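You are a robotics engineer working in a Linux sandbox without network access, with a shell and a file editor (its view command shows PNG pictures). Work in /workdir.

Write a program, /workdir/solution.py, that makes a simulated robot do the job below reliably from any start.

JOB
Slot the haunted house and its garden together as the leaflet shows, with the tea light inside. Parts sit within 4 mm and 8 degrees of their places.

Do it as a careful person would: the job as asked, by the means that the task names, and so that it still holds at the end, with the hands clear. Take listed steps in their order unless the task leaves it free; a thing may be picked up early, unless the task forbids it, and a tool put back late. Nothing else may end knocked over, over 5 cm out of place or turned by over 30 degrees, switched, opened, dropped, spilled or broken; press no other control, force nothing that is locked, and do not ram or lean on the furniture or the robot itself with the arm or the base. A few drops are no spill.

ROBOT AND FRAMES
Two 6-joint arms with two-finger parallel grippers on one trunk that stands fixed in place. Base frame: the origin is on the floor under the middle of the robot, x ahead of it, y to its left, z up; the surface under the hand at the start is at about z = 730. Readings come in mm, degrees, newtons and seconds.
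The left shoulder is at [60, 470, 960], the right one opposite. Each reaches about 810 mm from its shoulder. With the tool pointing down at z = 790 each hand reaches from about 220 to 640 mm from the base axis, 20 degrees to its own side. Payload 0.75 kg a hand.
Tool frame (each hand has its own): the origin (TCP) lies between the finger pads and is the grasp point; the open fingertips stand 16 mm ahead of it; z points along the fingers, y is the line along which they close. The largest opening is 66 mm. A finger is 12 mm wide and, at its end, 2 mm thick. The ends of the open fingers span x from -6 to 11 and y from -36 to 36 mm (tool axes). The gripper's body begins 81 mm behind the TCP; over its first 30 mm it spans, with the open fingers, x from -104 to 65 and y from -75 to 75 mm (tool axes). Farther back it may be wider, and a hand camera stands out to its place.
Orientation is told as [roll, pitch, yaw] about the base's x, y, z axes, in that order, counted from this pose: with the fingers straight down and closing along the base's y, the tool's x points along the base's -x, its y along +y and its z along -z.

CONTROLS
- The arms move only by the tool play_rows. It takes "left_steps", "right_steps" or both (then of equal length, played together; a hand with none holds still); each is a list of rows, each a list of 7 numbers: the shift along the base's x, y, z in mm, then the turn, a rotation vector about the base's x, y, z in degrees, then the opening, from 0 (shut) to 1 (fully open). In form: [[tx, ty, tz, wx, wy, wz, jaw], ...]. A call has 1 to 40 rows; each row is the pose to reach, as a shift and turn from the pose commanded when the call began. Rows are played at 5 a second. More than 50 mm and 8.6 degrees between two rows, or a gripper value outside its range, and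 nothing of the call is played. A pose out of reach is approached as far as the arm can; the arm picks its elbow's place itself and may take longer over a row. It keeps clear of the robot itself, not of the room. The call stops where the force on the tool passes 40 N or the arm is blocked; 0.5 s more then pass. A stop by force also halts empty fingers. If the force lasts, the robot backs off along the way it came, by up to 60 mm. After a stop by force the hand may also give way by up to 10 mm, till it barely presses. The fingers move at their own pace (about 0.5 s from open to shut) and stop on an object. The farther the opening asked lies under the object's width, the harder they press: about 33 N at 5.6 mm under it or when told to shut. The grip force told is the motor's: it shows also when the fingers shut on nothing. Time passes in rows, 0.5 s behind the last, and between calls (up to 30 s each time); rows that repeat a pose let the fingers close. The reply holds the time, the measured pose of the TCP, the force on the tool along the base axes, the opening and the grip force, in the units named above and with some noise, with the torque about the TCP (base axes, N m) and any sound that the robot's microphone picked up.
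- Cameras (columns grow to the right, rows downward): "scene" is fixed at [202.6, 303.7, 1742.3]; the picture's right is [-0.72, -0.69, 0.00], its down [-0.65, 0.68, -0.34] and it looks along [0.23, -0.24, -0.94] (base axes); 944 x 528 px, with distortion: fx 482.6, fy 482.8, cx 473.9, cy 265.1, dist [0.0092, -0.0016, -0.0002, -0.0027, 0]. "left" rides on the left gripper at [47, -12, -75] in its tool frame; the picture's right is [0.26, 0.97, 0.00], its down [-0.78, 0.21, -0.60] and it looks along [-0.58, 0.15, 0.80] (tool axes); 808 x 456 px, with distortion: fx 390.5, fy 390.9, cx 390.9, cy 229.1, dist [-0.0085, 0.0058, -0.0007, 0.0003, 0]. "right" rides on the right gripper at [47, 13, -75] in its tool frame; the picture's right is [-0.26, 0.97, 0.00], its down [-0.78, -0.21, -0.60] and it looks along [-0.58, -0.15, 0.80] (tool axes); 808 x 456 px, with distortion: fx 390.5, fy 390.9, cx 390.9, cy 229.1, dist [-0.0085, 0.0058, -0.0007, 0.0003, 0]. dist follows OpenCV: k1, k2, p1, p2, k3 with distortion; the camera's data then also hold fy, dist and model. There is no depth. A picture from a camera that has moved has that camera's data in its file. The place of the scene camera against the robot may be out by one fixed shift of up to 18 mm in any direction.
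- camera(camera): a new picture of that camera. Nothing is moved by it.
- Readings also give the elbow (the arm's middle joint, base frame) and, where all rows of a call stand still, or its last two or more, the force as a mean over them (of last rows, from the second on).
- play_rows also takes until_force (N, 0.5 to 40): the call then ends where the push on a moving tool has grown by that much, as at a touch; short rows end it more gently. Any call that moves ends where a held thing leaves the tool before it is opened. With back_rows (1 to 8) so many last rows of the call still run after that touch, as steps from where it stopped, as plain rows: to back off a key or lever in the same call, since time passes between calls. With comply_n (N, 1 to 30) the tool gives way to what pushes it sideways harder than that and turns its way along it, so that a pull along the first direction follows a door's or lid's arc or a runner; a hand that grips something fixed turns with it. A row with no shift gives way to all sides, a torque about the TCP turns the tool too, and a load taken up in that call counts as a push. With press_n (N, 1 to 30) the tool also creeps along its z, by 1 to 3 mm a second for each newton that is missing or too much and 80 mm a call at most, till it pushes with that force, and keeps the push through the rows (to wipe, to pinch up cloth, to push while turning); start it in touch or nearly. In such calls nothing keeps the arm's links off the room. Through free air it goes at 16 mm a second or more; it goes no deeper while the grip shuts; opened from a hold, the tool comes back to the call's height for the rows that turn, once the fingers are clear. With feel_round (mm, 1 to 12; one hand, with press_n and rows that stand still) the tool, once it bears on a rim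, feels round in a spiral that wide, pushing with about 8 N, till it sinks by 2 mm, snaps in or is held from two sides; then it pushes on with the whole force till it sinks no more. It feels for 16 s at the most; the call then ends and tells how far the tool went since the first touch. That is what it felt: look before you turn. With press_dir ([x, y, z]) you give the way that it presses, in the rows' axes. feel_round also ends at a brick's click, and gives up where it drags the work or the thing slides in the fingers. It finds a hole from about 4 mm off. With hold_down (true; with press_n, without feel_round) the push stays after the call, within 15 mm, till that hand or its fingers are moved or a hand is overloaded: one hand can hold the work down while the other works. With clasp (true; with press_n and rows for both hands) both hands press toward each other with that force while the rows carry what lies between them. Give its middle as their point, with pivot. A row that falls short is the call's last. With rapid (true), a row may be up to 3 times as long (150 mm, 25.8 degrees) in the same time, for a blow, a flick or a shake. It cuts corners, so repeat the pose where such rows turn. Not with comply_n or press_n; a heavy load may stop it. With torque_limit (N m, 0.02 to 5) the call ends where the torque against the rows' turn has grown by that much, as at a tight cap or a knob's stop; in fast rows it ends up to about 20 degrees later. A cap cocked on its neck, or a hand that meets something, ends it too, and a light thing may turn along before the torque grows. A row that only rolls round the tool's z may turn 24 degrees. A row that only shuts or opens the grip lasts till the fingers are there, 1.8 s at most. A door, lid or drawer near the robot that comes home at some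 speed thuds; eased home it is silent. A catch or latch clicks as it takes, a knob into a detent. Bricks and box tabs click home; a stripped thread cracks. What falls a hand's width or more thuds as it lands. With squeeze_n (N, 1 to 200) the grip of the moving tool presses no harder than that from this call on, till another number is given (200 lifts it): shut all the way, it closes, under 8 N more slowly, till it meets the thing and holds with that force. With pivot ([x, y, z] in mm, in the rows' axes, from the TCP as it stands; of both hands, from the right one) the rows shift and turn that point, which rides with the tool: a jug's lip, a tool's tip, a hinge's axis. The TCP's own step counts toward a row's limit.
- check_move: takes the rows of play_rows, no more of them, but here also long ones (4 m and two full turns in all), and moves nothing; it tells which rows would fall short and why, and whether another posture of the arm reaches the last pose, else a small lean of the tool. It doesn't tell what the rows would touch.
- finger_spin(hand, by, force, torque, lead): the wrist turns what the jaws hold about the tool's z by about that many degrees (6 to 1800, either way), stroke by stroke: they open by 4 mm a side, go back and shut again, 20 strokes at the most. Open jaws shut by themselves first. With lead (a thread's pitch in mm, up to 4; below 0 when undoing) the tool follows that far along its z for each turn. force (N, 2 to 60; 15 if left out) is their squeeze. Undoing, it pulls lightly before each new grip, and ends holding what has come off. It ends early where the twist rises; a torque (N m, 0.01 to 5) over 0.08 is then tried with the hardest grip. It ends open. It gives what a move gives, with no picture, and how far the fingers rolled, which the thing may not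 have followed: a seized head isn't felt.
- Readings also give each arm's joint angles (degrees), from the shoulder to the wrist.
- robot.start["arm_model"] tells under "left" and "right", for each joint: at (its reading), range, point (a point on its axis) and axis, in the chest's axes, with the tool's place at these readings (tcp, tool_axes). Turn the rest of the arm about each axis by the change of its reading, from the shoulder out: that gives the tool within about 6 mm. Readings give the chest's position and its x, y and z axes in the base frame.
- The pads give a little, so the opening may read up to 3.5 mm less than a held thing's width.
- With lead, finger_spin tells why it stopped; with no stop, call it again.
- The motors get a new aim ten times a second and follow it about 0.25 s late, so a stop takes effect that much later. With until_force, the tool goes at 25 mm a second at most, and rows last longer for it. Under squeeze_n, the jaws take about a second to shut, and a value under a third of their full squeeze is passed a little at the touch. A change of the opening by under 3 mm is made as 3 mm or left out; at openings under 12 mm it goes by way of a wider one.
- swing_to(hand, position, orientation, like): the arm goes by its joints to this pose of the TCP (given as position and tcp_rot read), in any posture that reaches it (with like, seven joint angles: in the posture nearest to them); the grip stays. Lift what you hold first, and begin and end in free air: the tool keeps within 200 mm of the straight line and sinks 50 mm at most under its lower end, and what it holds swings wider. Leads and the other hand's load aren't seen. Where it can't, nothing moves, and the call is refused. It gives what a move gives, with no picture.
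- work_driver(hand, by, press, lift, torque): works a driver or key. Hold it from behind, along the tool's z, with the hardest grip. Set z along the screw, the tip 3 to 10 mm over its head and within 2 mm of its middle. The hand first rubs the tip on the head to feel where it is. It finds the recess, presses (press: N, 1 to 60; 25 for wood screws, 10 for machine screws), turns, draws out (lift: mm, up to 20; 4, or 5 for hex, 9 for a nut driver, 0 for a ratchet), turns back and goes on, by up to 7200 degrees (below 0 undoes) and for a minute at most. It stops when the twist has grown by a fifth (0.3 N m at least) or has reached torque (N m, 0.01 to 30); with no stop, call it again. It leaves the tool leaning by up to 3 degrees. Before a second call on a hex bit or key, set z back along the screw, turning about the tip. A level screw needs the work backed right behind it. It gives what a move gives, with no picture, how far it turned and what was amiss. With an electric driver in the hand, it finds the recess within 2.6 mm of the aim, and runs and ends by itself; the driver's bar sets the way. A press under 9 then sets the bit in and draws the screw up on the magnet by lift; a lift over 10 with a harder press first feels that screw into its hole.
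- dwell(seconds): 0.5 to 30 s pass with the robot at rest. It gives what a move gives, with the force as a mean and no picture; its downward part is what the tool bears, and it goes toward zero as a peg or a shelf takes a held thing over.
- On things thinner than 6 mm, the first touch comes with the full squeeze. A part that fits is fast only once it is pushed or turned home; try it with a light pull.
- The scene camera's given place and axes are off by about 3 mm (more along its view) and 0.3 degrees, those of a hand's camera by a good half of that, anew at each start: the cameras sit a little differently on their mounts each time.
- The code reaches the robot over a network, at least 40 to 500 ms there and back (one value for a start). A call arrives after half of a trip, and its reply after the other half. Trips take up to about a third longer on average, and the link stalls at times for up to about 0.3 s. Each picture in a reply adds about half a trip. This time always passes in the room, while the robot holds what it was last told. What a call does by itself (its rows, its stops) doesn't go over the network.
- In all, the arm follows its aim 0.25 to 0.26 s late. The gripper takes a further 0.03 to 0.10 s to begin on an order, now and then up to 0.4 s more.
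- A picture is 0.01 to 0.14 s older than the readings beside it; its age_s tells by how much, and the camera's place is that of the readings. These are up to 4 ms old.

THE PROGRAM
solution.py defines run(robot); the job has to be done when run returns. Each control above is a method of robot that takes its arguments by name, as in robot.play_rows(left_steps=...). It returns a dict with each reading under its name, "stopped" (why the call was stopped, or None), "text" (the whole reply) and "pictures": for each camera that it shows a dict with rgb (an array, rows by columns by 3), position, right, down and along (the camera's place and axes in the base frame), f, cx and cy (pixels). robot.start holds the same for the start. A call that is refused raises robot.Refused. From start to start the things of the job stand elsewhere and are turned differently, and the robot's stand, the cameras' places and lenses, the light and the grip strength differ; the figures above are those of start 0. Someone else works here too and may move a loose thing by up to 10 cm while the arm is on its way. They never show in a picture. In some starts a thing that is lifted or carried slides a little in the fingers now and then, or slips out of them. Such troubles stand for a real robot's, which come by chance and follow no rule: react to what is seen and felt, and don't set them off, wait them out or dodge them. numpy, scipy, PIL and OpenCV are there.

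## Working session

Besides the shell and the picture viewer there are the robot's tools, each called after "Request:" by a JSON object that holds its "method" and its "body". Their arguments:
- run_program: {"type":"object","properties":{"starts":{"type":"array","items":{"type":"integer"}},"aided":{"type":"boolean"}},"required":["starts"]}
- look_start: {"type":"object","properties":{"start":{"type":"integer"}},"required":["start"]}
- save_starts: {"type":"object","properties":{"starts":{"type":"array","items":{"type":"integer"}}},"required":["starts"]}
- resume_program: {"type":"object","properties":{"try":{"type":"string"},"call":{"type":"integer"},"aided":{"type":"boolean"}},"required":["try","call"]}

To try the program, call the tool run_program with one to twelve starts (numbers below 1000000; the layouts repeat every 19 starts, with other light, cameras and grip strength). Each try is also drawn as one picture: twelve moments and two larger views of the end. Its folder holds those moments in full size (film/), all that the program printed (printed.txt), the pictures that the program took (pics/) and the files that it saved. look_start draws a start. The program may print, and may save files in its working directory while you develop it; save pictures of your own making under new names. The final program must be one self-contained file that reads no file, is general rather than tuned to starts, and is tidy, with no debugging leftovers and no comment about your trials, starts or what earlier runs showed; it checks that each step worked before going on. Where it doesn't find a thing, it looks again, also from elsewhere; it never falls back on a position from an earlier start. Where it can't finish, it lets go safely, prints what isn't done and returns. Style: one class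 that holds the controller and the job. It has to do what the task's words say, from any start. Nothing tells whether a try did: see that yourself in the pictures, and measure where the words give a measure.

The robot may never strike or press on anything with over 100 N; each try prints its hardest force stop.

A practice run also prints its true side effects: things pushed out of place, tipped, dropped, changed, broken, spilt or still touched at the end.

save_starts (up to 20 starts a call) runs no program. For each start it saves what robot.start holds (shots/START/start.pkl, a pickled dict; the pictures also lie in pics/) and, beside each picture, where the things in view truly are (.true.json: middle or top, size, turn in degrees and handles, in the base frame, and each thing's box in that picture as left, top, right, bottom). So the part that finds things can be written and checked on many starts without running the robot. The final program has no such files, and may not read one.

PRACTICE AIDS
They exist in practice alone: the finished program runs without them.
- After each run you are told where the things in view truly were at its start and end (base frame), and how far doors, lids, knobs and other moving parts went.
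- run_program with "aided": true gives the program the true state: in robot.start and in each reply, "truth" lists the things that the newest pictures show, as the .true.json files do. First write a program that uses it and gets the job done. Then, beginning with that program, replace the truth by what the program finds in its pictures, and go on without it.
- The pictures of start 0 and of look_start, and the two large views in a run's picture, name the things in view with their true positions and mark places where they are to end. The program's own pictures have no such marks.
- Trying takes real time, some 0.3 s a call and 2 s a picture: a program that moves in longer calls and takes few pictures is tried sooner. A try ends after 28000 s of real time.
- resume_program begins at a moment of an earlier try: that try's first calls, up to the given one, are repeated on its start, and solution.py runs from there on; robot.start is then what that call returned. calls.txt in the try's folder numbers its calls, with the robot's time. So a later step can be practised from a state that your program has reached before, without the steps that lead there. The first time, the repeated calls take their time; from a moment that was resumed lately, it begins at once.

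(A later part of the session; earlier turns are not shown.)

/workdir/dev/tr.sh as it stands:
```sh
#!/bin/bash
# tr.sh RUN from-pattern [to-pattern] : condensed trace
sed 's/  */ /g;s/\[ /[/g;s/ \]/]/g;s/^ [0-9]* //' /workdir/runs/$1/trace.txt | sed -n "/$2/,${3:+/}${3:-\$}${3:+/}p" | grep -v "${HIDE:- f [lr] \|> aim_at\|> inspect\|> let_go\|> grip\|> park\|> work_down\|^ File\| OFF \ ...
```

Request:
{"method": "run_program", "body": {"starts": [133,135,139,140,141,142,144,146,148,149,150,151]}}

```text
start 133: the program ran to its end; ended at 845 s after 345 calls; force stops 0; side effects: none; picture: runs/035_start133/film.png
truly, at the start (base frame, mm): garden base middle [457.0, 50.0, 745.0], turned 12.0 degrees; door wall middle [615.0, 280.0, 804.0], turned -90.0 degrees; window wall middle [615.0, 407.0, 804.0], turned -90.0 degrees; side wall middle [550.0, 280.0, 772.0], turned -90.0 degrees; side wall middle [550.0, 407.0, 772.0], turned -90.0 degrees; black tree middle [615.0, -190.0, 797.0], turned -90.0 degrees; brown tree middle [616.0, -305.0, 792.0], turned -90.0 degrees; card ghost middle [550.0, -190.0, 775.0], turned -90.0 degrees; card pumpkin middle [490.0, -315.0, 767.0], turned -90.0 degrees; gravestone middle [490.0, -170.0, 768.0], turned -90.0 degrees; gravestone middle [490.0, -240.0, 768.0], turned -90.0 degrees; fence middle [490.0, 280.0, 763.0], turned -90.0 degrees; fence middle [490.0, 407.0, 763.0], turned -90.0 degrees; card bat middle [550.0, -290.0, 763.0], turned -90.0 degrees; tea light middle [367.0, -142.0, 756.0], turned 148.0 degrees; roof middle [387.0, 355.0, 781.0], turned 22.0 degrees
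truly, at the end (base frame, mm): garden base middle [457.0, 50.0, 745.0], turned 12.0 degrees; door wall middle [615.0, 280.0, 804.0], turned -90.0 degrees; window wall middle [615.0, 407.0, 804.0], turned -90.0 degrees; side wall middle [550.0, 280.0, 772.0], turned -90.0 degrees; side wall middle [550.0, 407.0, 772.0], turned -90.0 degrees; black tree middle [615.0, -190.0, 797.0], turned -90.0 degrees; brown tree middle [616.0, -305.0, 792.0], turned -90.0 degrees; card ghost middle [550.0, -190.0, 775.0], turned -90.0 degrees; card pumpkin middle [490.0, -315.0, 767.0], turned -90.0 degrees; gravestone middle [490.0, -170.0, 768.0], turned -90.0 degrees; gravestone middle [490.0, -240.0, 768.0], turned -90.0 degrees; fence middle [490.0, 280.0, 763.0], turned -90.0 degrees; fence middle [490.0, 407.0, 763.0], turned -90.0 degrees; card bat middle [550.0, -290.0, 763.0], turned -90.0 degrees; tea light middle [367.0, -142.0, 756.0], turned 148.0 degrees; roof middle [387.0, 355.0, 781.0], turned 22.0 degrees
At the tea light: the right camera doesn't see the base well.
At the tea light: the right camera doesn't see the base well.
At the tea light: the right camera doesn't see the base well.
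At the tea light: the right camera doesn't see the base well.
At the tea light: the right camera doesn't see the base well.
At the tea light: the right camera doesn't see the base well.
FAIL too many mishaps
0 set 845.3 cpu 56

start 135: the program ran to its end; ended at 1759 s after 655 calls; force stops 0; side effects: none; picture: runs/035_start135/film.png
truly, at the start (base frame, mm): garden base middle [508.0, -53.0, 745.0], turned -92.0 degrees; door wall middle [645.0, 178.0, 804.0], turned -92.0 degrees; window wall middle [648.0, 305.0, 804.0], turned -92.0 degrees; side wall middle [580.0, 180.0, 772.0], turned -92.0 degrees; side wall middle [583.0, 307.0, 772.0], turned -92.0 degrees; black tree middle [631.0, -292.0, 797.0], turned -92.0 degrees; brown tree middle [628.0, -407.0, 792.0], turned -92.0 degrees; card ghost middle [566.0, -290.0, 775.0], turned -92.0 degrees; card pumpkin middle [502.0, -413.0, 767.0], turned -92.0 degrees; gravestone middle [506.0, -268.0, 768.0], turned -92.0 degrees; gravestone middle [504.0, -338.0, 768.0], turned -92.0 degrees; fence middle [520.0, 182.0, 763.0], turned -92.0 degrees; fence middle [524.0, 309.0, 763.0], turned -92.0 degrees; card bat middle [563.0, -390.0, 763.0], turned -92.0 degrees; tea light middle [387.0, -255.0, 756.0], turned 16.0 degrees; roof middle [410.0, 288.0, 781.0], turned 50.0 degrees
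truly, at the end (base frame, mm): garden base middle [478.0, -72.0, 745.0], turned -80.0 degrees; door wall middle [479.0, -56.0, 804.0], turned -80.0 degrees; window wall middle [546.0, -45.0, 804.0], turned -80.0 degrees; side wall middle [519.0, -92.0, 782.0], turned 10.0 degrees; side wall middle [505.0, -9.0, 782.0], turned -170.0 degrees; black tree middle [546.0, -159.0, 797.0], turned -80.0 degrees; brown tree middle [546.0, -160.0, 802.0], turned -170.0 degrees; card ghost middle [420.0, 38.0, 775.0], turned -80.0 degrees; card pumpkin middle [429.0, -17.0, 767.0], turned 100.0 degrees; gravestone middle [461.0, -192.0, 768.0], turned -80.0 degrees; gravestone middle [450.0, -134.0, 768.0], turned -80.0 degrees; fence middle [412.0, -170.0, 763.0], turned -80.0 degrees; fence middle [380.0, 7.0, 763.0], turned -80.0 degrees; card bat middle [515.0, -51.0, 903.0], turned -80.0 degrees; roof middle [515.0, -50.0, 849.0], turned -80.0 degrees; tower middle [507.0, 51.0, 798.0], turned 10.0 degrees
All parts are in their places.
17 set 1758.6 cpu 215

start 139: the program ran to its end; ended at 1638 s after 632 calls; force stops 0; side effects: none; picture: runs/035_start139/film.png
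truly, at the start (base frame, mm): garden base middle [468.0, -105.0, 745.0], turned -89.0 degrees; door wall middle [595.0, 131.0, 804.0], turned -89.0 degrees; window wall middle [593.0, 258.0, 804.0], turned -89.0 degrees; side wall middle [530.0, 131.0, 772.0], turned -89.0 degrees; side wall middle [528.0, 258.0, 772.0], turned -89.0 degrees; black tree middle [601.0, -339.0, 797.0], turned -89.0 degrees; brown tree middle [603.0, -454.0, 792.0], turned -89.0 degrees; card ghost middle [536.0, -339.0, 775.0], turned -89.0 degrees; card pumpkin middle [477.0, -465.0, 767.0], turned -89.0 degrees; gravestone middle [475.0, -320.0, 768.0], turned -89.0 degrees; gravestone middle [476.0, -390.0, 768.0], turned -89.0 degrees; fence middle [470.0, 130.0, 763.0], turned -89.0 degrees; card bat middle [537.0, -439.0, 763.0], turned -89.0 degrees; tea light middle [417.0, -315.0, 756.0], turned -104.0 degrees; roof middle [345.0, 187.0, 781.0], turned 39.0 degrees; tower middle [412.0, -617.0, 748.0], turned -163.0 degrees
truly, at the end (base frame, mm): garden base middle [421.0, -128.0, 745.0], turned -69.0 degrees; door wall middle [420.0, -113.0, 804.0], turned -69.0 degrees; window wall middle [483.0, -88.0, 804.0], turned -69.0 degrees; side wall middle [466.0, -140.0, 782.0], turned 21.0 degrees; side wall middle [437.0, -61.0, 782.0], turned -159.0 degrees; black tree middle [505.0, -202.0, 797.0], turned -69.0 degrees; brown tree middle [505.0, -201.0, 802.0], turned -159.0 degrees; card ghost middle [344.0, -32.0, 775.0], turned 111.0 degrees; card pumpkin middle [364.0, -84.0, 767.0], turned 111.0 degrees; gravestone middle [427.0, -251.0, 768.0], turned 111.0 degrees; gravestone middle [406.0, -194.0, 768.0], turned 111.0 degrees; fence middle [375.0, -237.0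, 763.0], turned -69.0 degrees; fence middle [311.0, -69.0, 763.0], turned -69.0 degrees; card bat middle [452.0, -101.0, 903.0], turned -69.0 degrees; tea light middle [452.0, -101.0, 764.0], turned 9.0 degrees; roof middle [452.0, -100.0, 849.0], turned 111.0 degrees
At the tower: the tower isn't seen over the base.
All parts are in their places.
17 set 1638.1 cpu 210

start 140: the program ran to its end; ended at 1659 s after 656 calls; force stops 0; side effects: none; picture: runs/035_start140/film.png
truly, at the start (base frame, mm): garden base middle [481.0, -12.0, 745.0], turned 91.0 degrees; door wall middle [585.0, 230.0, 804.0], turned -90.0 degrees; window wall middle [585.0, 357.0, 804.0], turned -90.0 degrees; side wall middle [520.0, 230.0, 772.0], turned -90.0 degrees; side wall middle [520.0, 357.0, 772.0], turned -90.0 degrees; black tree middle [582.0, -240.0, 797.0], turned -90.0 degrees; brown tree middle [582.0, -355.0, 792.0], turned -90.0 degrees; card ghost middle [517.0, -240.0, 775.0], turned -90.0 degrees; card pumpkin middle [456.0, -365.0, 767.0], turned -90.0 degrees; gravestone middle [457.0, -220.0, 768.0], turned -90.0 degrees; gravestone middle [456.0, -290.0, 768.0], turned -90.0 degrees; fence middle [460.0, 230.0, 763.0], turned -90.0 degrees; fence middle [460.0, 357.0, 763.0], turned -90.0 degrees; card bat middle [516.0, -340.0, 763.0], turned -90.0 degrees; tea light middle [291.0, -181.0, 756.0], turned 59.0 degrees; roof middle [319.0, 306.0, 781.0], turned -120.0 degrees
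truly, at the end (base frame, mm): garden base middle [443.0, -17.0, 745.0], turned 89.0 degrees; door wall middle [439.0, -32.0, 804.0], turned -91.0 degrees; window wall middle [371.0, -30.0, 804.0], turned -91.0 degrees; side wall middle [406.0, 11.0, 783.0], turned -1.0 degrees; side wall middle [404.0, -73.0, 782.0], turned 179.0 degrees; black tree middle [393.0, 81.0, 797.0], turned -91.0 degrees; brown tree middle [393.0, 81.0, 802.0], turned 179.0 degrees; card ghost middle [479.0, -136.0, 775.0], turned -91.0 degrees; card pumpkin middle [480.0, -80.0, 767.0], turned -91.0 degrees; gravestone middle [483.0, 98.0, 768.0], turned -91.0 degrees; gravestone middle [482.0, 38.0, 768.0], turned 88.0 degrees; fence middle [527.0, 66.0, 763.0], turned -91.0 degrees; fence middle [523.0, -113.0, 763.0], turned 89.0 degrees; card bat middle [404.0, -31.0, 903.0], turned 89.0 degrees; roof middle [404.0, -31.0, 849.0], turned 89.0 degrees; tower middle [391.0, -132.0, 798.0], turned -1.0 degrees
All parts are in their places.
17 set 1658.8 cpu 183

start 141: the program ran to its end; ended at 1962 s after 641 calls; force stops 0; side effects: none; picture: runs/035_start141/film.png
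truly, at the start (base frame, mm): garden base middle [449.0, 15.0, 745.0], turned -177.0 degrees; door wall middle [615.0, 280.0, 804.0], turned -90.0 degrees; window wall middle [615.0, 407.0, 804.0], turned -90.0 degrees; side wall middle [550.0, 280.0, 772.0], turned -90.0 degrees; side wall middle [550.0, 407.0, 772.0], turned -90.0 degrees; black tree middle [615.0, -190.0, 797.0], turned -90.0 degrees; brown tree middle [616.0, -305.0, 792.0], turned -90.0 degrees; card ghost middle [550.0, -190.0, 775.0], turned -90.0 degrees; card pumpkin middle [490.0, -315.0, 767.0], turned -90.0 degrees; gravestone middle [490.0, -170.0, 768.0], turned -90.0 degrees; gravestone middle [490.0, -240.0, 768.0], turned -90.0 degrees; fence middle [490.0, 280.0, 763.0], turned -90.0 degrees; fence middle [490.0, 407.0, 763.0], turned -90.0 degrees; card bat middle [550.0, -290.0, 763.0], turned -90.0 degrees; tea light middle [301.0, -173.0, 756.0], turned 103.0 degrees; roof middle [363.0, 410.0, 781.0], turned -29.0 degrees
truly, at the end (base frame, mm): garden base middle [405.0, 42.0, 745.0], turned -176.0 degrees; door wall middle [420.0, 39.0, 804.0], turned 4.0 degrees; window wall middle [424.0, -29.0, 804.0], turned 4.0 degrees; side wall middle [380.0, 3.0, 783.0], turned -86.0 degrees; side wall middle [464.0, 8.0, 782.0], turned -86.0 degrees; black tree middle [310.0, -16.0, 797.0], turned -177.0 degrees; brown tree middle [310.0, -16.0, 802.0], turned -86.0 degrees; card ghost middle [521.0, 87.0, 775.0], turned 4.0 degrees; card pumpkin middle [464.0, 84.0, 767.0], turned 4.0 degrees; gravestone middle [287.0, 73.0, 768.0], turned -176.0 degrees; gravestone middle [346.0, 77.0, 768.0], turned -176.0 degrees; fence middle [316.0, 119.0, 763.0], turned 4.0 degrees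; fence middle [495.0, 130.0, 763.0], turned -176.0 degrees; card bat middle [422.0, 6.0, 903.0], turned -176.0 degrees; tea light middle [423.0, 6.0, 764.0], turned -153.0 degrees; roof middle [422.0, 6.0, 849.0], turned 4.0 degrees
All parts are in their places.
17 set 1961.4 cpu 217

start 142: the program ran to its end; ended at 1877 s after 687 calls; force stops 0; side effects: none; picture: runs/035_start142/film.png
truly, at the start (base frame, mm): garden base middle [460.0, -20.0, 745.0], turned 175.0 degrees; door wall middle [615.0, 230.0, 804.0], turned -90.0 degrees; window wall middle [615.0, 357.0, 804.0], turned -90.0 degrees; side wall middle [550.0, 230.0, 772.0], turned -90.0 degrees; side wall middle [550.0, 357.0, 772.0], turned -90.0 degrees; black tree middle [615.0, -240.0, 797.0], turned -90.0 degrees; brown tree middle [616.0, -355.0, 792.0], turned -90.0 degrees; card ghost middle [550.0, -240.0, 775.0], turned -90.0 degrees; card pumpkin middle [490.0, -365.0, 767.0], turned -90.0 degrees; gravestone middle [490.0, -220.0, 768.0], turned -90.0 degrees; gravestone middle [490.0, -290.0, 768.0], turned -90.0 degrees; fence middle [490.0, 230.0, 763.0], turned -90.0 degrees; fence middle [490.0, 357.0, 763.0], turned -90.0 degrees; card bat middle [550.0, -340.0, 763.0], turned -90.0 degrees; tea light middle [322.0, -213.0, 756.0], turned -131.0 degrees; roof middle [377.0, 335.0, 781.0], turned -69.0 degrees
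truly, at the end (base frame, mm): garden base middle [428.0, -3.0, 745.0], turned 174.0 degrees; door wall middle [443.0, -9.0, 804.0], turned -6.0 degrees; window wall middle [436.0, -77.0, 804.0], turned -6.0 degrees; side wall middle [398.0, -39.0, 782.0], turned -96.0 degrees; side wall middle [481.0, -47.0, 782.0], turned -96.0 degrees; black tree middle [326.0, -46.0, 797.0], turned 174.0 degrees; brown tree middle [326.0, -46.0, 802.0], turned -96.0 degrees; card ghost middle [549.0, 23.0, 775.0], turned -6.0 degrees; card pumpkin middle [494.0, 28.0, 767.0], turned -6.0 degrees; gravestone middle [317.0, 46.0, 768.0], turned 173.0 degrees; gravestone middle [375.0, 40.0, 768.0], turned 174.0 degrees; fence middle [352.0, 86.0, 763.0], turned -6.0 degrees; fence middle [531.0, 69.0, 763.0], turned 174.0 degrees; card bat middle [439.0, -43.0, 903.0], turned -6.0 degrees; tea light middle [440.0, -43.0, 764.0], turned 103.0 degrees; roof middle [439.0, -43.0, 849.0], turned -6.0 degrees
All parts are in their places.
17 set 1876.5 cpu 238

start 144: the program ran to its end; ended at 1839 s after 714 calls; force stops 0; side effects: none; picture: runs/035_start144/film.png
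truly, at the start (base frame, mm): garden base middle [535.0, -105.0, 745.0], turned -90.0 degrees; door wall middle [665.0, 130.0, 804.0], turned -90.0 degrees; window wall middle [665.0, 257.0, 804.0], turned -90.0 degrees; side wall middle [600.0, 130.0, 772.0], turned -90.0 degrees; side wall middle [600.0, 257.0, 772.0], turned -90.0 degrees; black tree middle [665.0, -340.0, 797.0], turned -90.0 degrees; brown tree middle [666.0, -455.0, 792.0], turned -90.0 degrees; card ghost middle [600.0, -340.0, 775.0], turned -90.0 degrees; card pumpkin middle [540.0, -465.0, 767.0], turned -90.0 degrees; gravestone middle [540.0, -320.0, 768.0], turned -90.0 degrees; gravestone middle [540.0, -390.0, 768.0], turned -90.0 degrees; fence middle [540.0, 130.0, 763.0], turned -90.0 degrees; fence middle [540.0, 257.0, 763.0], turned -90.0 degrees; card bat middle [600.0, -440.0, 763.0], turned -90.0 degrees; tea light middle [384.0, -314.0, 756.0], turned 81.0 degrees; roof middle [449.0, 271.0, 781.0], turned -97.0 degrees
truly, at the end (base frame, mm): garden base middle [503.0, -125.0, 745.0], turned -89.0 degrees; door wall middle [508.0, -110.0, 804.0], turned -89.0 degrees; window wall middle [575.0, -108.0, 804.0], turned -89.0 degrees; side wall middle [542.0, -151.0, 782.0], turned -179.0 degrees; side wall middle [540.0, -67.0, 782.0], turned -179.0 degrees; black tree middle [558.0, -223.0, 797.0], turned -89.0 degrees; brown tree middle [558.0, -223.0, 802.0], turned -179.0 degrees; card ghost middle [462.0, -8.0, 775.0], turned -89.0 degrees; card pumpkin middle [464.0, -64.0, 767.0], turned -89.0 degrees; gravestone middle [468.0, -243.0, 768.0], turned 91.0 degrees; gravestone middle [467.0, -182.0, 768.0], turned 91.0 degrees; fence middle [423.0, -213.0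, 763.0], turned -89.0 degrees; fence middle [419.0, -33.0, 763.0], turned -89.0 degrees; card bat middle [541.0, -110.0, 903.0], turned -89.0 degrees; tea light middle [542.0, -109.0, 764.0], turned -113.0 degrees; roof middle [541.0, -109.0, 849.0], turned 91.0 degrees
All parts are in their places.
17 set 1839.0 cpu 219

start 146: the program ran to its end; ended at 1790 s after 660 calls; force stops 2, the hardest at 58 N; side effects: none; picture: runs/035_start146/film.png
truly, at the start (base frame, mm): garden base middle [485.0, -105.0, 745.0], turned -90.0 degrees; door wall middle [615.0, 130.0, 804.0], turned -90.0 degrees; window wall middle [615.0, 257.0, 804.0], turned -90.0 degrees; side wall middle [550.0, 130.0, 772.0], turned -90.0 degrees; side wall middle [550.0, 257.0, 772.0], turned -90.0 degrees; black tree middle [615.0, -340.0, 797.0], turned -90.0 degrees; brown tree middle [616.0, -455.0, 792.0], turned -90.0 degrees; card ghost middle [550.0, -340.0, 775.0], turned -90.0 degrees; card pumpkin middle [490.0, -465.0, 767.0], turned -90.0 degrees; gravestone middle [490.0, -320.0, 768.0], turned -90.0 degrees; gravestone middle [490.0, -390.0, 768.0], turned -90.0 degrees; fence middle [490.0, 130.0, 763.0], turned -90.0 degrees; fence middle [490.0, 257.0, 763.0], turned -90.0 degrees; card bat middle [550.0, -440.0, 763.0], turned -90.0 degrees; tea light middle [345.0, -340.0, 756.0], turned -174.0 degrees; roof middle [357.0, 121.0, 781.0], turned 2.0 degrees
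truly, at the end (base frame, mm): garden base middle [448.0, -101.0, 745.0], turned -77.0 degrees; door wall middle [449.0, -85.0, 804.0], turned -77.0 degrees; side wall middle [491.0, -118.0, 782.0], turned 13.0 degrees; side wall middle [473.0, -37.0, 782.0], turned -167.0 degrees; black tree middle [521.0, -185.0, 797.0], turned -77.0 degrees; brown tree middle [521.0, -184.0, 802.0], turned -167.0 degrees; card ghost middle [385.0, 5.0, 775.0], turned -77.0 degrees; card pumpkin middle [397.0, -50.0, 767.0], turned 103.0 degrees; gravestone middle [437.0, -223.0, 768.0], turned 103.0 degrees; gravestone middle [424.0, -164.0, 768.0], turned 103.0 degrees; fence middle [388.0, -202.0, 763.0], turned -77.0 degrees; fence middle [347.0, -27.0, 763.0], turned 103.0 degrees; card bat middle [484.0, -77.0, 903.0], turned 103.0 degrees; roof middle [484.0, -77.0, 849.0], turned -77.0 degrees; tower middle [471.0, 24.0, 798.0], turned 103.0 degrees; spire middle [472.0, 23.0, 881.0], turned 103.0 degrees
At the tower: the right arm stopped: stopped in row 28 (right hand): the force on the tool passed its limit at 45 N (the readings are from after the stop); the commanded pose is now the measured one.
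At the tower: the right arm stopped: stopped in row 4 (right hand): the force on the tool passed its limit at 58 N (the readings are from after the stop); the commanded pose is now the measured one.
All parts are in their places.
17 set 1789.8 cpu 200

start 148: the program ran to its end; ended at 1777 s after 648 calls; force stops 0; side effects: none; picture: runs/035_start148/film.png
truly, at the start (base frame, mm): garden base middle [482.0, 49.0, 745.0], turned -91.0 degrees; door wall middle [614.0, 283.0, 804.0], turned -91.0 degrees; window wall middle [616.0, 410.0, 804.0], turned -91.0 degrees; side wall middle [549.0, 284.0, 772.0], turned -91.0 degrees; side wall middle [551.0, 411.0, 772.0], turned -91.0 degrees; black tree middle [609.0, -187.0, 797.0], turned -91.0 degrees; brown tree middle [608.0, -302.0, 792.0], turned -91.0 degrees; card ghost middle [544.0, -186.0, 775.0], turned -91.0 degrees; card pumpkin middle [482.0, -311.0, 767.0], turned -91.0 degrees; gravestone middle [484.0, -166.0, 768.0], turned -91.0 degrees; gravestone middle [483.0, -236.0, 768.0], turned -91.0 degrees; fence middle [489.0, 284.0, 763.0], turned -91.0 degrees; fence middle [491.0, 411.0, 763.0], turned -91.0 degrees; card bat middle [542.0, -286.0, 763.0], turned -91.0 degrees; tea light middle [341.0, -166.0, 756.0], turned -19.0 degrees; roof middle [347.0, 341.0, 781.0], turned -107.0 degrees
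truly, at the end (base frame, mm): garden base middle [457.0, 69.0, 745.0], turned -88.0 degrees; door wall middle [461.0, 84.0, 804.0], turned -88.0 degrees; side wall middle [496.0, 43.0, 782.0], turned 2.0 degrees; side wall middle [493.0, 127.0, 782.0], turned -177.0 degrees; black tree middle [513.0, -27.0, 797.0], turned -88.0 degrees; brown tree middle [513.0, -27.0, 802.0], turned -178.0 degrees; card ghost middle [415.0, 185.0, 775.0], turned -88.0 degrees; card pumpkin middle [417.0, 129.0, 767.0], turned -90.0 degrees; gravestone middle [424.0, -48.0, 768.0], turned -88.0 degrees; gravestone middle [422.0, 11.0, 768.0], turned -88.0 degrees; fence middle [379.0, -20.0, 763.0], turned -88.0 degrees; fence middle [372.0, 160.0, 763.0], turned 92.0 degrees; card bat middle [495.0, 85.0, 903.0], turned -87.0 degrees; roof middle [495.0, 85.0, 849.0], turned 93.0 degrees; tower middle [503.0, 187.0, 798.0], turned -178.0 degrees; spire middle [503.0, 187.0, 881.0], turned -88.0 degrees
At the tea light: the tea light isn't seen in the right hand.
All parts are in their places.
17 set 1776.8 cpu 224

start 149: the program ran to its end; ended at 2149 s after 768 calls; force stops 0; side effects: none; picture: runs/035_start149/film.png
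truly, at the start (base frame, mm): garden base middle [485.0, 45.0, 745.0], turned -90.0 degrees; door wall middle [615.0, 280.0, 804.0], turned -90.0 degrees; window wall middle [615.0, 407.0, 804.0], turned -90.0 degrees; side wall middle [550.0, 280.0, 772.0], turned -90.0 degrees; side wall middle [550.0, 407.0, 772.0], turned -90.0 degrees; black tree middle [615.0, -190.0, 797.0], turned -90.0 degrees; brown tree middle [616.0, -305.0, 792.0], turned -90.0 degrees; card ghost middle [550.0, -190.0, 775.0], turned -90.0 degrees; card pumpkin middle [490.0, -315.0, 767.0], turned -90.0 degrees; gravestone middle [490.0, -170.0, 768.0], turned -90.0 degrees; gravestone middle [490.0, -240.0, 768.0], turned -90.0 degrees; fence middle [490.0, 280.0, 763.0], turned -90.0 degrees; fence middle [490.0, 407.0, 763.0], turned -90.0 degrees; card bat middle [550.0, -290.0, 763.0], turned -90.0 degrees; tea light middle [310.0, -125.0, 756.0], turned -87.0 degrees; roof middle [373.0, 272.0, 781.0], turned 20.0 degrees
truly, at the end (base frame, mm): garden base middle [450.0, 62.0, 745.0], turned -101.0 degrees; door wall middle [457.0, 76.0, 804.0], turned -101.0 degrees; window wall middle [523.0, 63.0, 804.0], turned -101.0 degrees; side wall middle [482.0, 28.0, 782.0], turned -11.0 degrees; side wall middle [498.0, 110.0, 782.0], turned 169.0 degrees; black tree middle [482.0, -44.0, 797.0], turned -101.0 degrees; brown tree middle [482.0, -44.0, 802.0], turned 169.0 degrees; card ghost middle [436.0, 185.0, 775.0], turned -101.0 degrees; card pumpkin middle [425.0, 130.0, 767.0], turned 77.0 degrees; gravestone middle [390.0, -44.0, 768.0], turned -102.0 degrees; gravestone middle [402.0, 15.0, 768.0], turned 78.0 degrees; fence middle [353.0, -6.0, 763.0], turned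 -101.0 degrees; fence middle [388.0, 171.0, 763.0], turned 79.0 degrees; card bat middle [490.0, 69.0, 903.0], turned -101.0 degrees; roof middle [490.0, 69.0, 849.0], turned -101.0 degrees; tower middle [522.0, 165.0, 798.0], turned -11.0 degrees
At the tower: the right arm finds no free way.
At the tower: the right arm finds no free way.
At the tower: the right arm finds no free way.
At the tower: the right arm finds no free way.
At the tower: the right arm finds no free way.
All parts are in their places.
17 set 2148.9 cpu 348

start 150: the program ran to its end; ended at 1672 s after 638 calls; force stops 0; side effects: none; picture: runs/035_start150/film.png
truly, at the start (base frame, mm): garden base middle [485.0, -105.0, 745.0], turned -90.0 degrees; door wall middle [615.0, 130.0, 804.0], turned -90.0 degrees; window wall middle [615.0, 257.0, 804.0], turned -90.0 degrees; side wall middle [550.0, 130.0, 772.0], turned -90.0 degrees; side wall middle [550.0, 257.0, 772.0], turned -90.0 degrees; black tree middle [615.0, -340.0, 797.0], turned -90.0 degrees; brown tree middle [616.0, -455.0, 792.0], turned -90.0 degrees; card ghost middle [550.0, -340.0, 775.0], turned -90.0 degrees; card pumpkin middle [490.0, -465.0, 767.0], turned -90.0 degrees; gravestone middle [490.0, -320.0, 768.0], turned -90.0 degrees; gravestone middle [490.0, -390.0, 768.0], turned -90.0 degrees; fence middle [490.0, 130.0, 763.0], turned -90.0 degrees; fence middle [490.0, 257.0, 763.0], turned -90.0 degrees; card bat middle [550.0, -440.0, 763.0], turned -90.0 degrees; tea light middle [315.0, -229.0, 756.0], turned -98.0 degrees; roof middle [370.0, 180.0, 781.0], turned -25.0 degrees
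truly, at the end (base frame, mm): garden base middle [448.0, -101.0, 745.0], turned -77.0 degrees; door wall middle [448.0, -85.0, 804.0], turned -77.0 degrees; window wall middle [515.0, -70.0, 804.0], turned -77.0 degrees; side wall middle [491.0, -118.0, 782.0], turned 13.0 degrees; side wall middle [472.0, -36.0, 782.0], turned -167.0 degrees; black tree middle [520.0, -186.0, 797.0], turned -77.0 degrees; brown tree middle [521.0, -186.0, 802.0], turned 13.0 degrees; card ghost middle [384.0, 6.0, 775.0], turned 103.0 degrees; card pumpkin middle [397.0, -49.0, 767.0], turned 103.0 degrees; gravestone middle [436.0, -223.0, 768.0], turned 103.0 degrees; gravestone middle [423.0, -164.0, 768.0], turned -77.0 degrees; fence middle [387.0, -203.0, 763.0], turned -77.0 degrees; fence middle [346.0, -27.0, 763.0], turned 103.0 degrees; card bat middle [481.0, -77.0, 903.0], turned 103.0 degrees; tea light middle [482.0, -77.0, 764.0], turned 64.0 degrees; roof middle [482.0, -78.0, 849.0], turned -77.0 degrees
All parts are in their places.
17 set 1671.8 cpu 193

start 151: the program ran to its end; ended at 1947 s after 737 calls; force stops 0; side effects: none; picture: runs/035_start151/film.png
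truly, at the start (base frame, mm): garden base middle [475.0, -109.0, 745.0], turned -91.0 degrees; door wall middle [609.0, 124.0, 804.0], turned -91.0 degrees; window wall middle [610.0, 251.0, 804.0], turned -91.0 degrees; side wall middle [544.0, 125.0, 772.0], turned -91.0 degrees; side wall middle [545.0, 252.0, 772.0], turned -91.0 degrees; black tree middle [602.0, -345.0, 797.0], turned -91.0 degrees; brown tree middle [602.0, -460.0, 792.0], turned -91.0 degrees; card ghost middle [537.0, -345.0, 775.0], turned -91.0 degrees; card pumpkin middle [475.0, -469.0, 767.0], turned -91.0 degrees; gravestone middle [477.0, -324.0, 768.0], turned -91.0 degrees; gravestone middle [477.0, -394.0, 768.0], turned -91.0 degrees; fence middle [484.0, 126.0, 763.0], turned -91.0 degrees; fence middle [485.0, 253.0, 763.0], turned -91.0 degrees; card bat middle [536.0, -445.0, 763.0], turned -91.0 degrees; tea light middle [290.0, -285.0, 756.0], turned -132.0 degrees; roof middle [395.0, 298.0, 776.0], turned 92.0 degrees
truly, at the end (base frame, mm): garden base middle [430.0, -107.0, 745.0], turned -77.0 degrees; door wall middle [594.0, -83.0, 747.0], turned -119.0 degrees; window wall middle [583.0, -47.0, 740.0], turned -77.0 degrees; side wall middle [482.0, -152.0, 752.0], turned -167.0 degrees; side wall middle [447.0, -9.0, 752.0], turned 13.0 degrees; black tree middle [602.0, -345.0, 797.0], turned -91.0 degrees; brown tree middle [601.0, -460.0, 792.0], turned -91.0 degrees; card ghost middle [537.0, -345.0, 775.0], turned -91.0 degrees; card pumpkin middle [476.0, -469.0, 767.0], turned -91.0 degrees; gravestone middle [478.0, -324.0, 768.0], turned -91.0 degrees; gravestone middle [477.0, -394.0, 768.0], turned -91.0 degrees; fence middle [485.0, 127.0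, 763.0], turned -91.0 degrees; fence middle [487.0, 254.0, 763.0], turned -91.0 degrees; card bat middle [536.0, -444.0, 763.0], turned -91.0 degrees; tea light middle [464.0, -83.0, 764.0], turned 76.0 degrees; roof middle [395.0, 298.0, 776.0], turned 92.0 degrees
At the side wall: the side wall doesn't go home.
At the side wall: the side wall doesn't go home.
At the side wall: the right arm stopped: stopped in row 13 (right hand): the held thing left the tool; the commanded pose is now the measured one.
At the side wall: the right arm finds no free way.
At the side wall: the right hand missed the side wall.
Looking the work over: the side wall doesn't get to its place.
At the window wall: the right hand missed the window wall.
At the window wall: the right hand missed the window wall.
At the window wall: the right hand missed the window wall.
At the window wall: the right hand missed the window wall.
At the window wall: the right hand missed the window wall.
At the window wall: the right hand missed the window wall.
FAIL too many mishaps
1 set 1946.4 cpu 204
```

```bash
cd /workdir; W=170 HIDE='zzz' dev/tr.sh 035_start133 "get_ready" | head -90
```

```text
c0 > get_ready
c2 > find_base
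c3 f l 14 miss [0.1 -0. 1.] [0.06 -0.06 -0.24 -0.26 0.12 0.26] q [15 34 79 56 86 3] F [-4.6, 0.8, 0.6] w 65.9
c4 R base [1] 0.95 [463.7 43.3 750.5 -0.9 -2.6 11.6]
c4 > calibrate
c5 f l 8 miss [0.2 0.3 -0.3] [-0.02 0.2 -0.29 -0.04 0.28 -0.04] q [24 42 62 48 89 35] F [-6.2, 2.1, 0.1] w 65.9
c6 R base [2] 0.96 [462.4 40.3 751.1 -1.5 -2.4 11.3]
c6 M1 ok [2] 1309/0.96 | base 1309/0.96 [-0. -0. -0. -0. -0. 0.]
c7 f l 26 miss [0.1 -0.1 1.3] [-0.04 -0.05 -0.21 0.13 0.28 -0.18] q [51 5 108 -8 54 -23] F [1.1, -1.0, 2.1] w 65.9
c8 R base [3] 0.96 [451.2 42.9 753.1 -1.3 0.1 12.5]
c8 M2 ok [3] 1176/0.96 | base 1176/0.96 [-0. 0. 0. 0. 0. -0.]
c8 > park right
c9 f r 12 miss [0.4 1.7 0.2] [0.2 0.32 -0.36 0.09 0.22 0.19] q [26 -11 106 0 85 26] F [3.6, 1.7, 2.5] w 65.9
c10 f l 16 miss [-0.1 -0.9 -1.2] [0.02 0.16 -0.08 0.09 -0.12 -0.07] q [60 37 59 -29 81 -82] F [-4.1, 6.3, -1.1] w 65.9
c11 R base [4] 0.97 [450.2 51.3 750.9 -0. 0. 11.6]
c11 M3 ok [4] 1022/0.97 | base 1022/0.97 [-0. -0. -0. -0. -0. 0.]
c12 f l 17 miss [-0.3 -1.6 -0.8] [0.01 0.15 -0.02 -0.31 -0.39 -0.02] q [63 12 114 -75 36 -106] F [2.5, -4.6, -0.8] w 65.9
c13 R base [5] 0.96 [448.7 48.5 751.1 -0.2 0.3 11.3]
c13 M4 ok [5] 1121/0.96 | base 1121/0.96 [-0. 0. 0. 0. -0. 0.]
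c14 f l 14 miss [-0.4 -0.8 -0.6] [-0.02 0.15 -0.15 0.36 0.15 -0.28] q [43 17 88 -2 52 -150] F [-3.8, 3.6, 0.2] w 65.9
c15 R base [6] 0.96 [445.9 49.9 749.7 -0. 0.3 11.2]
c15 M5 ok [6] 950/0.96 | base 950/0.96 [0. 0. 0. -0. -0. 0.]
c16 f l 10 miss [-0.2 0.2 -0.1] [0.08 -0.02 0.05 -0.26 0.04 0.12] q [43 46 41 -3 75 -156] F [-6.9, 6.6, -1.7] w 65.9
c17 R base [7] 0.96 [449.2 49. 749.7 -0.2 0.1 11.2]
c17 M6 ok [7] 1197/0.96 | base 1197/0.96 [0. 0. 0. -0. 0. -0.]
c18 f l 22 miss [-0.6 0.2 0.] [-0.02 -0.19 0.34 0.09 -0.17 0.08] q [29 38 59 14 95 -63] F [5.4, -3.4, -0.5] w 65.9
c19 R base [8] 0.96 [447.5 49.5 750.6 -0.1 0.1 11.2]
c19 M7 ok [8] 1168/0.96 | base 1168/0.96 [-0. 0. 0. 0. 0. -0.]
c19 > park left
c20 f l 19 miss [0.2 -0.8 0.4] [0.12 0.07 -0.15 0. 0.06 -0.03] q [26 -11 106 0 85 26] F [3.1, -1.4, 1.6] w 65.9
c22 f r 13 miss [3.3 2.1 1.5] [-0.11 0.24 -0.51 0.16 -0.35 -0.45] q [46 15 98 27 48 22] F [-0.9, 0.2, -1.0] w 65.9
c24 f r 19 miss [0.9 -0.3 1.] [0. 0.11 -0.37 -0.27 0.23 0.15] q [53 43 41 -6 97 -48] F [-1.8, -2.7, 0.6] w 65.9
c25 R base [10] 0.27 [471.8 40.8 751. -3.1 -2.8 11.4]
c26 f r 22 miss [0.2 -0.5 -0.4] [-0.09 -0.03 0.02 0.34 -0.07 -0.14] q [66 22 96 -65 40 -101] F [2.0, 4.5, -1.3] w 65.9
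c27 R base [11] 0.32 [458.9 62. 760.6 -1.1 -2.8 14.2]
c28 f r 13 miss [0.2 -0.3 0.3] [-0.05 -0.01 -0.04 0.03 0.07 -0.33] q [40 34 67 7 53 -141] F [-4.5, -3.6, -0.6] w 65.9
c32 f r 47 miss [-0.1 0.5 0.3] [0.05 0.19 -0.46 -0.15 0.31 0.22] q [41 47 44 34 64 124] F [-5.9, -4.1, -1.1] w 65.9
c33 R base [13] 0.35 [459.5 41.6 741.8 -3.4 -1.2 12.4]
c34 f r 11 miss [-0.4 -0.8 -0.8] [-0.06 -0.01 0.06 0.07 0.25 -0.11] q [48 18 95 24 26 143] F [3.7, 4.3, -1.7] w 65.9
c35 R base [14] 0.32 [454.9 48.8 746.8 -2.4 -1.5 13.9]
c37 f r 24 miss [0.2 -0.6 -0.1] [0. -0.08 0.16 -0.14 -0.04 -0.06] q [61 35 62 -4 70 49] F [-2.6, -5.1, -0.4] w 65.9
c39 f r 12 miss [-1.2 -1.4 -2.8] [-0.06 0.08 0.44 -0.04 0.06 0.12] q [31 37 66 43 87 20] F [-3.7, -1.2, -0.7] w 65.9
c41 f r 26 miss [0.3 0.4 1.4] [0.03 -0.03 -0.21 -0.07 0.14 0.11] q [50 25 78 -10 64 -50] F [-0.4, 0.0, 1.4] w 65.9
c44 f r 24 miss [0.3 0.1 1.4] [0.01 -0.05 -0.06 -0.21 0.05 0.56] q [76 43 62 -59 68 -126] F [-0.8, -1.6, 0.8] w 65.9
c46 f r 20 miss [-1. 1.2 0.3] [0.1 -0.09 0.05 0.1 -0.31 -0.04] q [74 18 97 -42 60 -27] F [1.5, 5.5, -0.6] w 65.9
c48 f r 9 miss [0.1 -0.3 -0.6] [-0.02 -0.27 0.61 -0.06 -0.57 0.13] q [73 37 64 -38 80 -51] F [-1.9, -5.1, -0.6] w 65.9
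c49 R base [20] 0.34 [469.3 56.8 767.5 -1. -3.7 12.8]
c50 f r 17 miss [-0.2 -0.9 -0.] [-0.08 -0.08 0.07 0.2 0.14 -0.27] q [47 19 94 -10 36 -115] F [-0.7, 0.0, 3.1] w 65.9
c52 f r 15 miss [0.1 -0.3 -0.1] [-0.02 0.01 -0.04 0.05 0.13 -0.08] q [64 27 78 -33 48 -155] F [-1.3, -5.2, -0.7] w 65.9
c53 R base [22] 0.32 [465.9 55.1 760. -1.4 -2.9 13.2]
c53 ! calibrate the right camera doesn't see the base well
c53 > recover tea light
c53 > let_go left
c54 f l 2 miss [0. 0. 0.] [0. 0. 0. -0. -0. 0.] q [26 -12 106 0 85 26] F [0.0, -0.8, -0.4] w 65.9
c55 f l 4 miss [-0.3 0.2 -1.] [-0.04 0.01 0.18 0.04 -0.1 -0.04] q [26 -12 105 0 86 26] F [0.4, -0.3, -1.7] w 65.9
c55 > let_go right
c56 f r 2 miss [-0.1 -0.4 0.] [-0.01 -0.04 0.02 0.06 0.09 -0.09] q [64 27 78 -33 49 -155] F [0.4, -2.5, -0.6] w 65.9
c57 f r 3 miss [0.2 -0.5 0.2] [0.01 0.01 -0.07 -0.09 0.23 0.08] q [64 26 77 -33 50 -156] F [0.2, 1.4, -1.8] w 65.9
c57 > get_ready
c57 > calibrate
c57 > park right
c59 f r 41 miss [0.5 0.2 0.4] [-0.01 -0.05 -0.02 0. -0.15 0.09] q [26 -11 106 0 85 26] F [2.7, 1.9, 0.3] w 65.9
c60 f l 12 miss [-0.1 0.3 1.1] [0. -0.16 0. -0.06 0.08 0.17] q [44 12 98 11 60 5] F [-3.0, 3.5, 0.1] w 65.9
c61 R base [23] 0.96 [447.9 49.3 750.6 -0. 0.1 11.2]
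c61 M8 ok [23] 1075/0.96 | base 1075/0.96 [0. 0. 0. 0. 0. -0.]
c62 f l 15 miss [0.3 0.4 -0.5] [-0.04 0.21 -0.3 -0.02 0.32 0.11] q [61 42 47 -2 86 91] F [-4.4, 7.6, -2.2] w 65.9
c63 R base [24] 0.97 [451.9 48.1 751.6 0. 0.1 10.6]
c63 M9 ok [24] 1196/0.97 | base 1196/0.97 [0. -0. -0. 0. 0. -0.]
c64 f l 16 miss [0.9 -0.1 0.] [0.02 0.05 -0.09 -0.17 -0.15 0.1] q [33 26 82 28 55 125] F [4.4, -2.4, -0.1] w 65.9
c65 R base [25] 0.95 [448.8 51.5 745.3 0.4 0.6 12.5]
c65 M10 ok [25] 899/0.95 | base 899/0.95 [0. 0. 0. 0. 0. -0.]
c66 f l 9 miss [0.6 1. -0.5] [-0.23 0.09 -0.15 -0.37 0.44 0.31] q [40 7 114 53 27 88] F [4.1, -3.0, 0.3] w 65.9
c67 R base [26] 0.96 [451.4 43.9 748.9 0. -0.1 11.2]
c67 M11 ok [26] 1117/0.96 | base 1117/0.96 [-0. 0. -0. -0. -0. 0.]
c69 f l 32 miss [-0.5 -0.9 0.2] [0.1 0.16 -0.32 0.03 0.3 -0.19] q [42 35 63 -2 84 -44] F [-4.6, 4.0, -1.5] w 65.9
c70 R base [27] 0.96 [450.7 48.9 747.1 -0.1 -0. 11.5]
c70 M12 ok [27] 1098/0.96 | base 1098/0.96 [-0. 0. 0. 0. -0. -0.]
c72 f l 26 miss [-0.6 -1.1 -1.4] [-0.02 0.16 -0.13 0.45 -0.25 -0.39] q [69 18 101 -58 42 -116] F [1.8, -5.7, -0.8] w 65.9
c73 R base [28] 0.96 [449.4 45.8 749. -0.2 0.4 11.2]
c73 M13 ok [28] 1112/0.96 | base 1112/0.96 [0. 0. 0. -0. -0. 0.]
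c74 f l 14 miss [-0.7 0.9 -0.6] [-0.06 -0.06 0.14 0.11 0.13 -0.14] q [37 20 88 0 47 -131] F [-3.6, 2.8, -1.2] w 65.9
c75 R base [29] 0.97 [449. 48.9 749.7 -0.1 -0. 11.2]
c75 M14 ok [29] 1326/0.97 | base 1326/0.97 [0. 0. 0. -0. 0. -0.]
c75 > park left
c77 f l 31 miss [-0.3 -0.9 -0.3] [0. -0.03 0.09 0.27 -0.14 -0.18] q [26 -11 106 0 85 26] F [3.1, -1.7, 1.3] w 65.9
c78 f r 14 miss [1.3 0.6 1.4] [-0.1 0.06 -0.32 0.02 0.16 -0.01] q [46 17 102 51 36 32] F [-1.3, -1.5, 0.7] w 65.9
c79 R base [30] 0.27 [449.3 48.5 743.2 -2.8 -1. 14.3]
c81 f r 27 miss [0.5 0. -2.1] [-0.02 0.58 -0.69 -0.03 0.45 -0.17] q [42 47 43 4 88 -78] F [-5.3, -5.3, -0.8] w 65.9
c82 R base [31] 0.27 [465.5 40.1 741.6 -3.8 -1.9 12.]
c83 f r 26 miss [-0.6 0.2 0.9] [0.03 -0.23 0.27 -0.3 -0.31 0.37] q [77 21 97 -66 47 -101] F [-0.3, 0.6, 2.3] w 65.9
```

```bash
cd /workdir; ls runs | tail -15; cat runs/035_start133/printed.txt | head -40; ls runs/035_start133/pics | head -50; wc -l src/*.py
```

```text
034_start130
034_start131
034_start132
035_start133
035_start135
035_start139
035_start140
035_start141
035_start142
035_start144
035_start146
035_start148
035_start149
035_start150
035_start151
At the tea light: the right camera doesn't see the base well.
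At the tea light: the right camera doesn't see the base well.
At the tea light: the right camera doesn't see the base well.
At the tea light: the right camera doesn't see the base well.
At the tea light: the right camera doesn't see the base well.
At the tea light: the right camera doesn't see the base well.
FAIL too many mishaps
0 set 845.3 cpu 56
000_left.json
000_left.png
000_right.json
000_right.png
000_scene.json
000_scene.png
005_left.json
005_left.png
008_left.json
008_left.png
011_left.json
011_left.png
015_left.json
015_left.png
017_left.json
017_left.png
020_left.json
020_left.png
022_left.json
022_left.png
025_left.json
025_left.png
030_right.json
030_right.png
033_right.json
033_right.png
036_right.json
036_right.png
038_right.json
038_right.png
044_right.json
044_right.png
046_right.json
046_right.png
050_right.json
050_right.png
052_right.json
052_right.png
055_right.json
055_right.png
059_right.json
059_right.png
061_right.json
061_right.png
064_right.json
064_right.png
066_right.json
066_right.png
069_right.json
069_right.png
   133 src/a_geom.py
   102 src/b_arm.py
   309 src/c_shapes.py
   319 src/d_vision.py
   299 src/e_space.py
   561 src/f_job.py
   228 src/g_job.py
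   599 src/h_job.py
  2550 total
```

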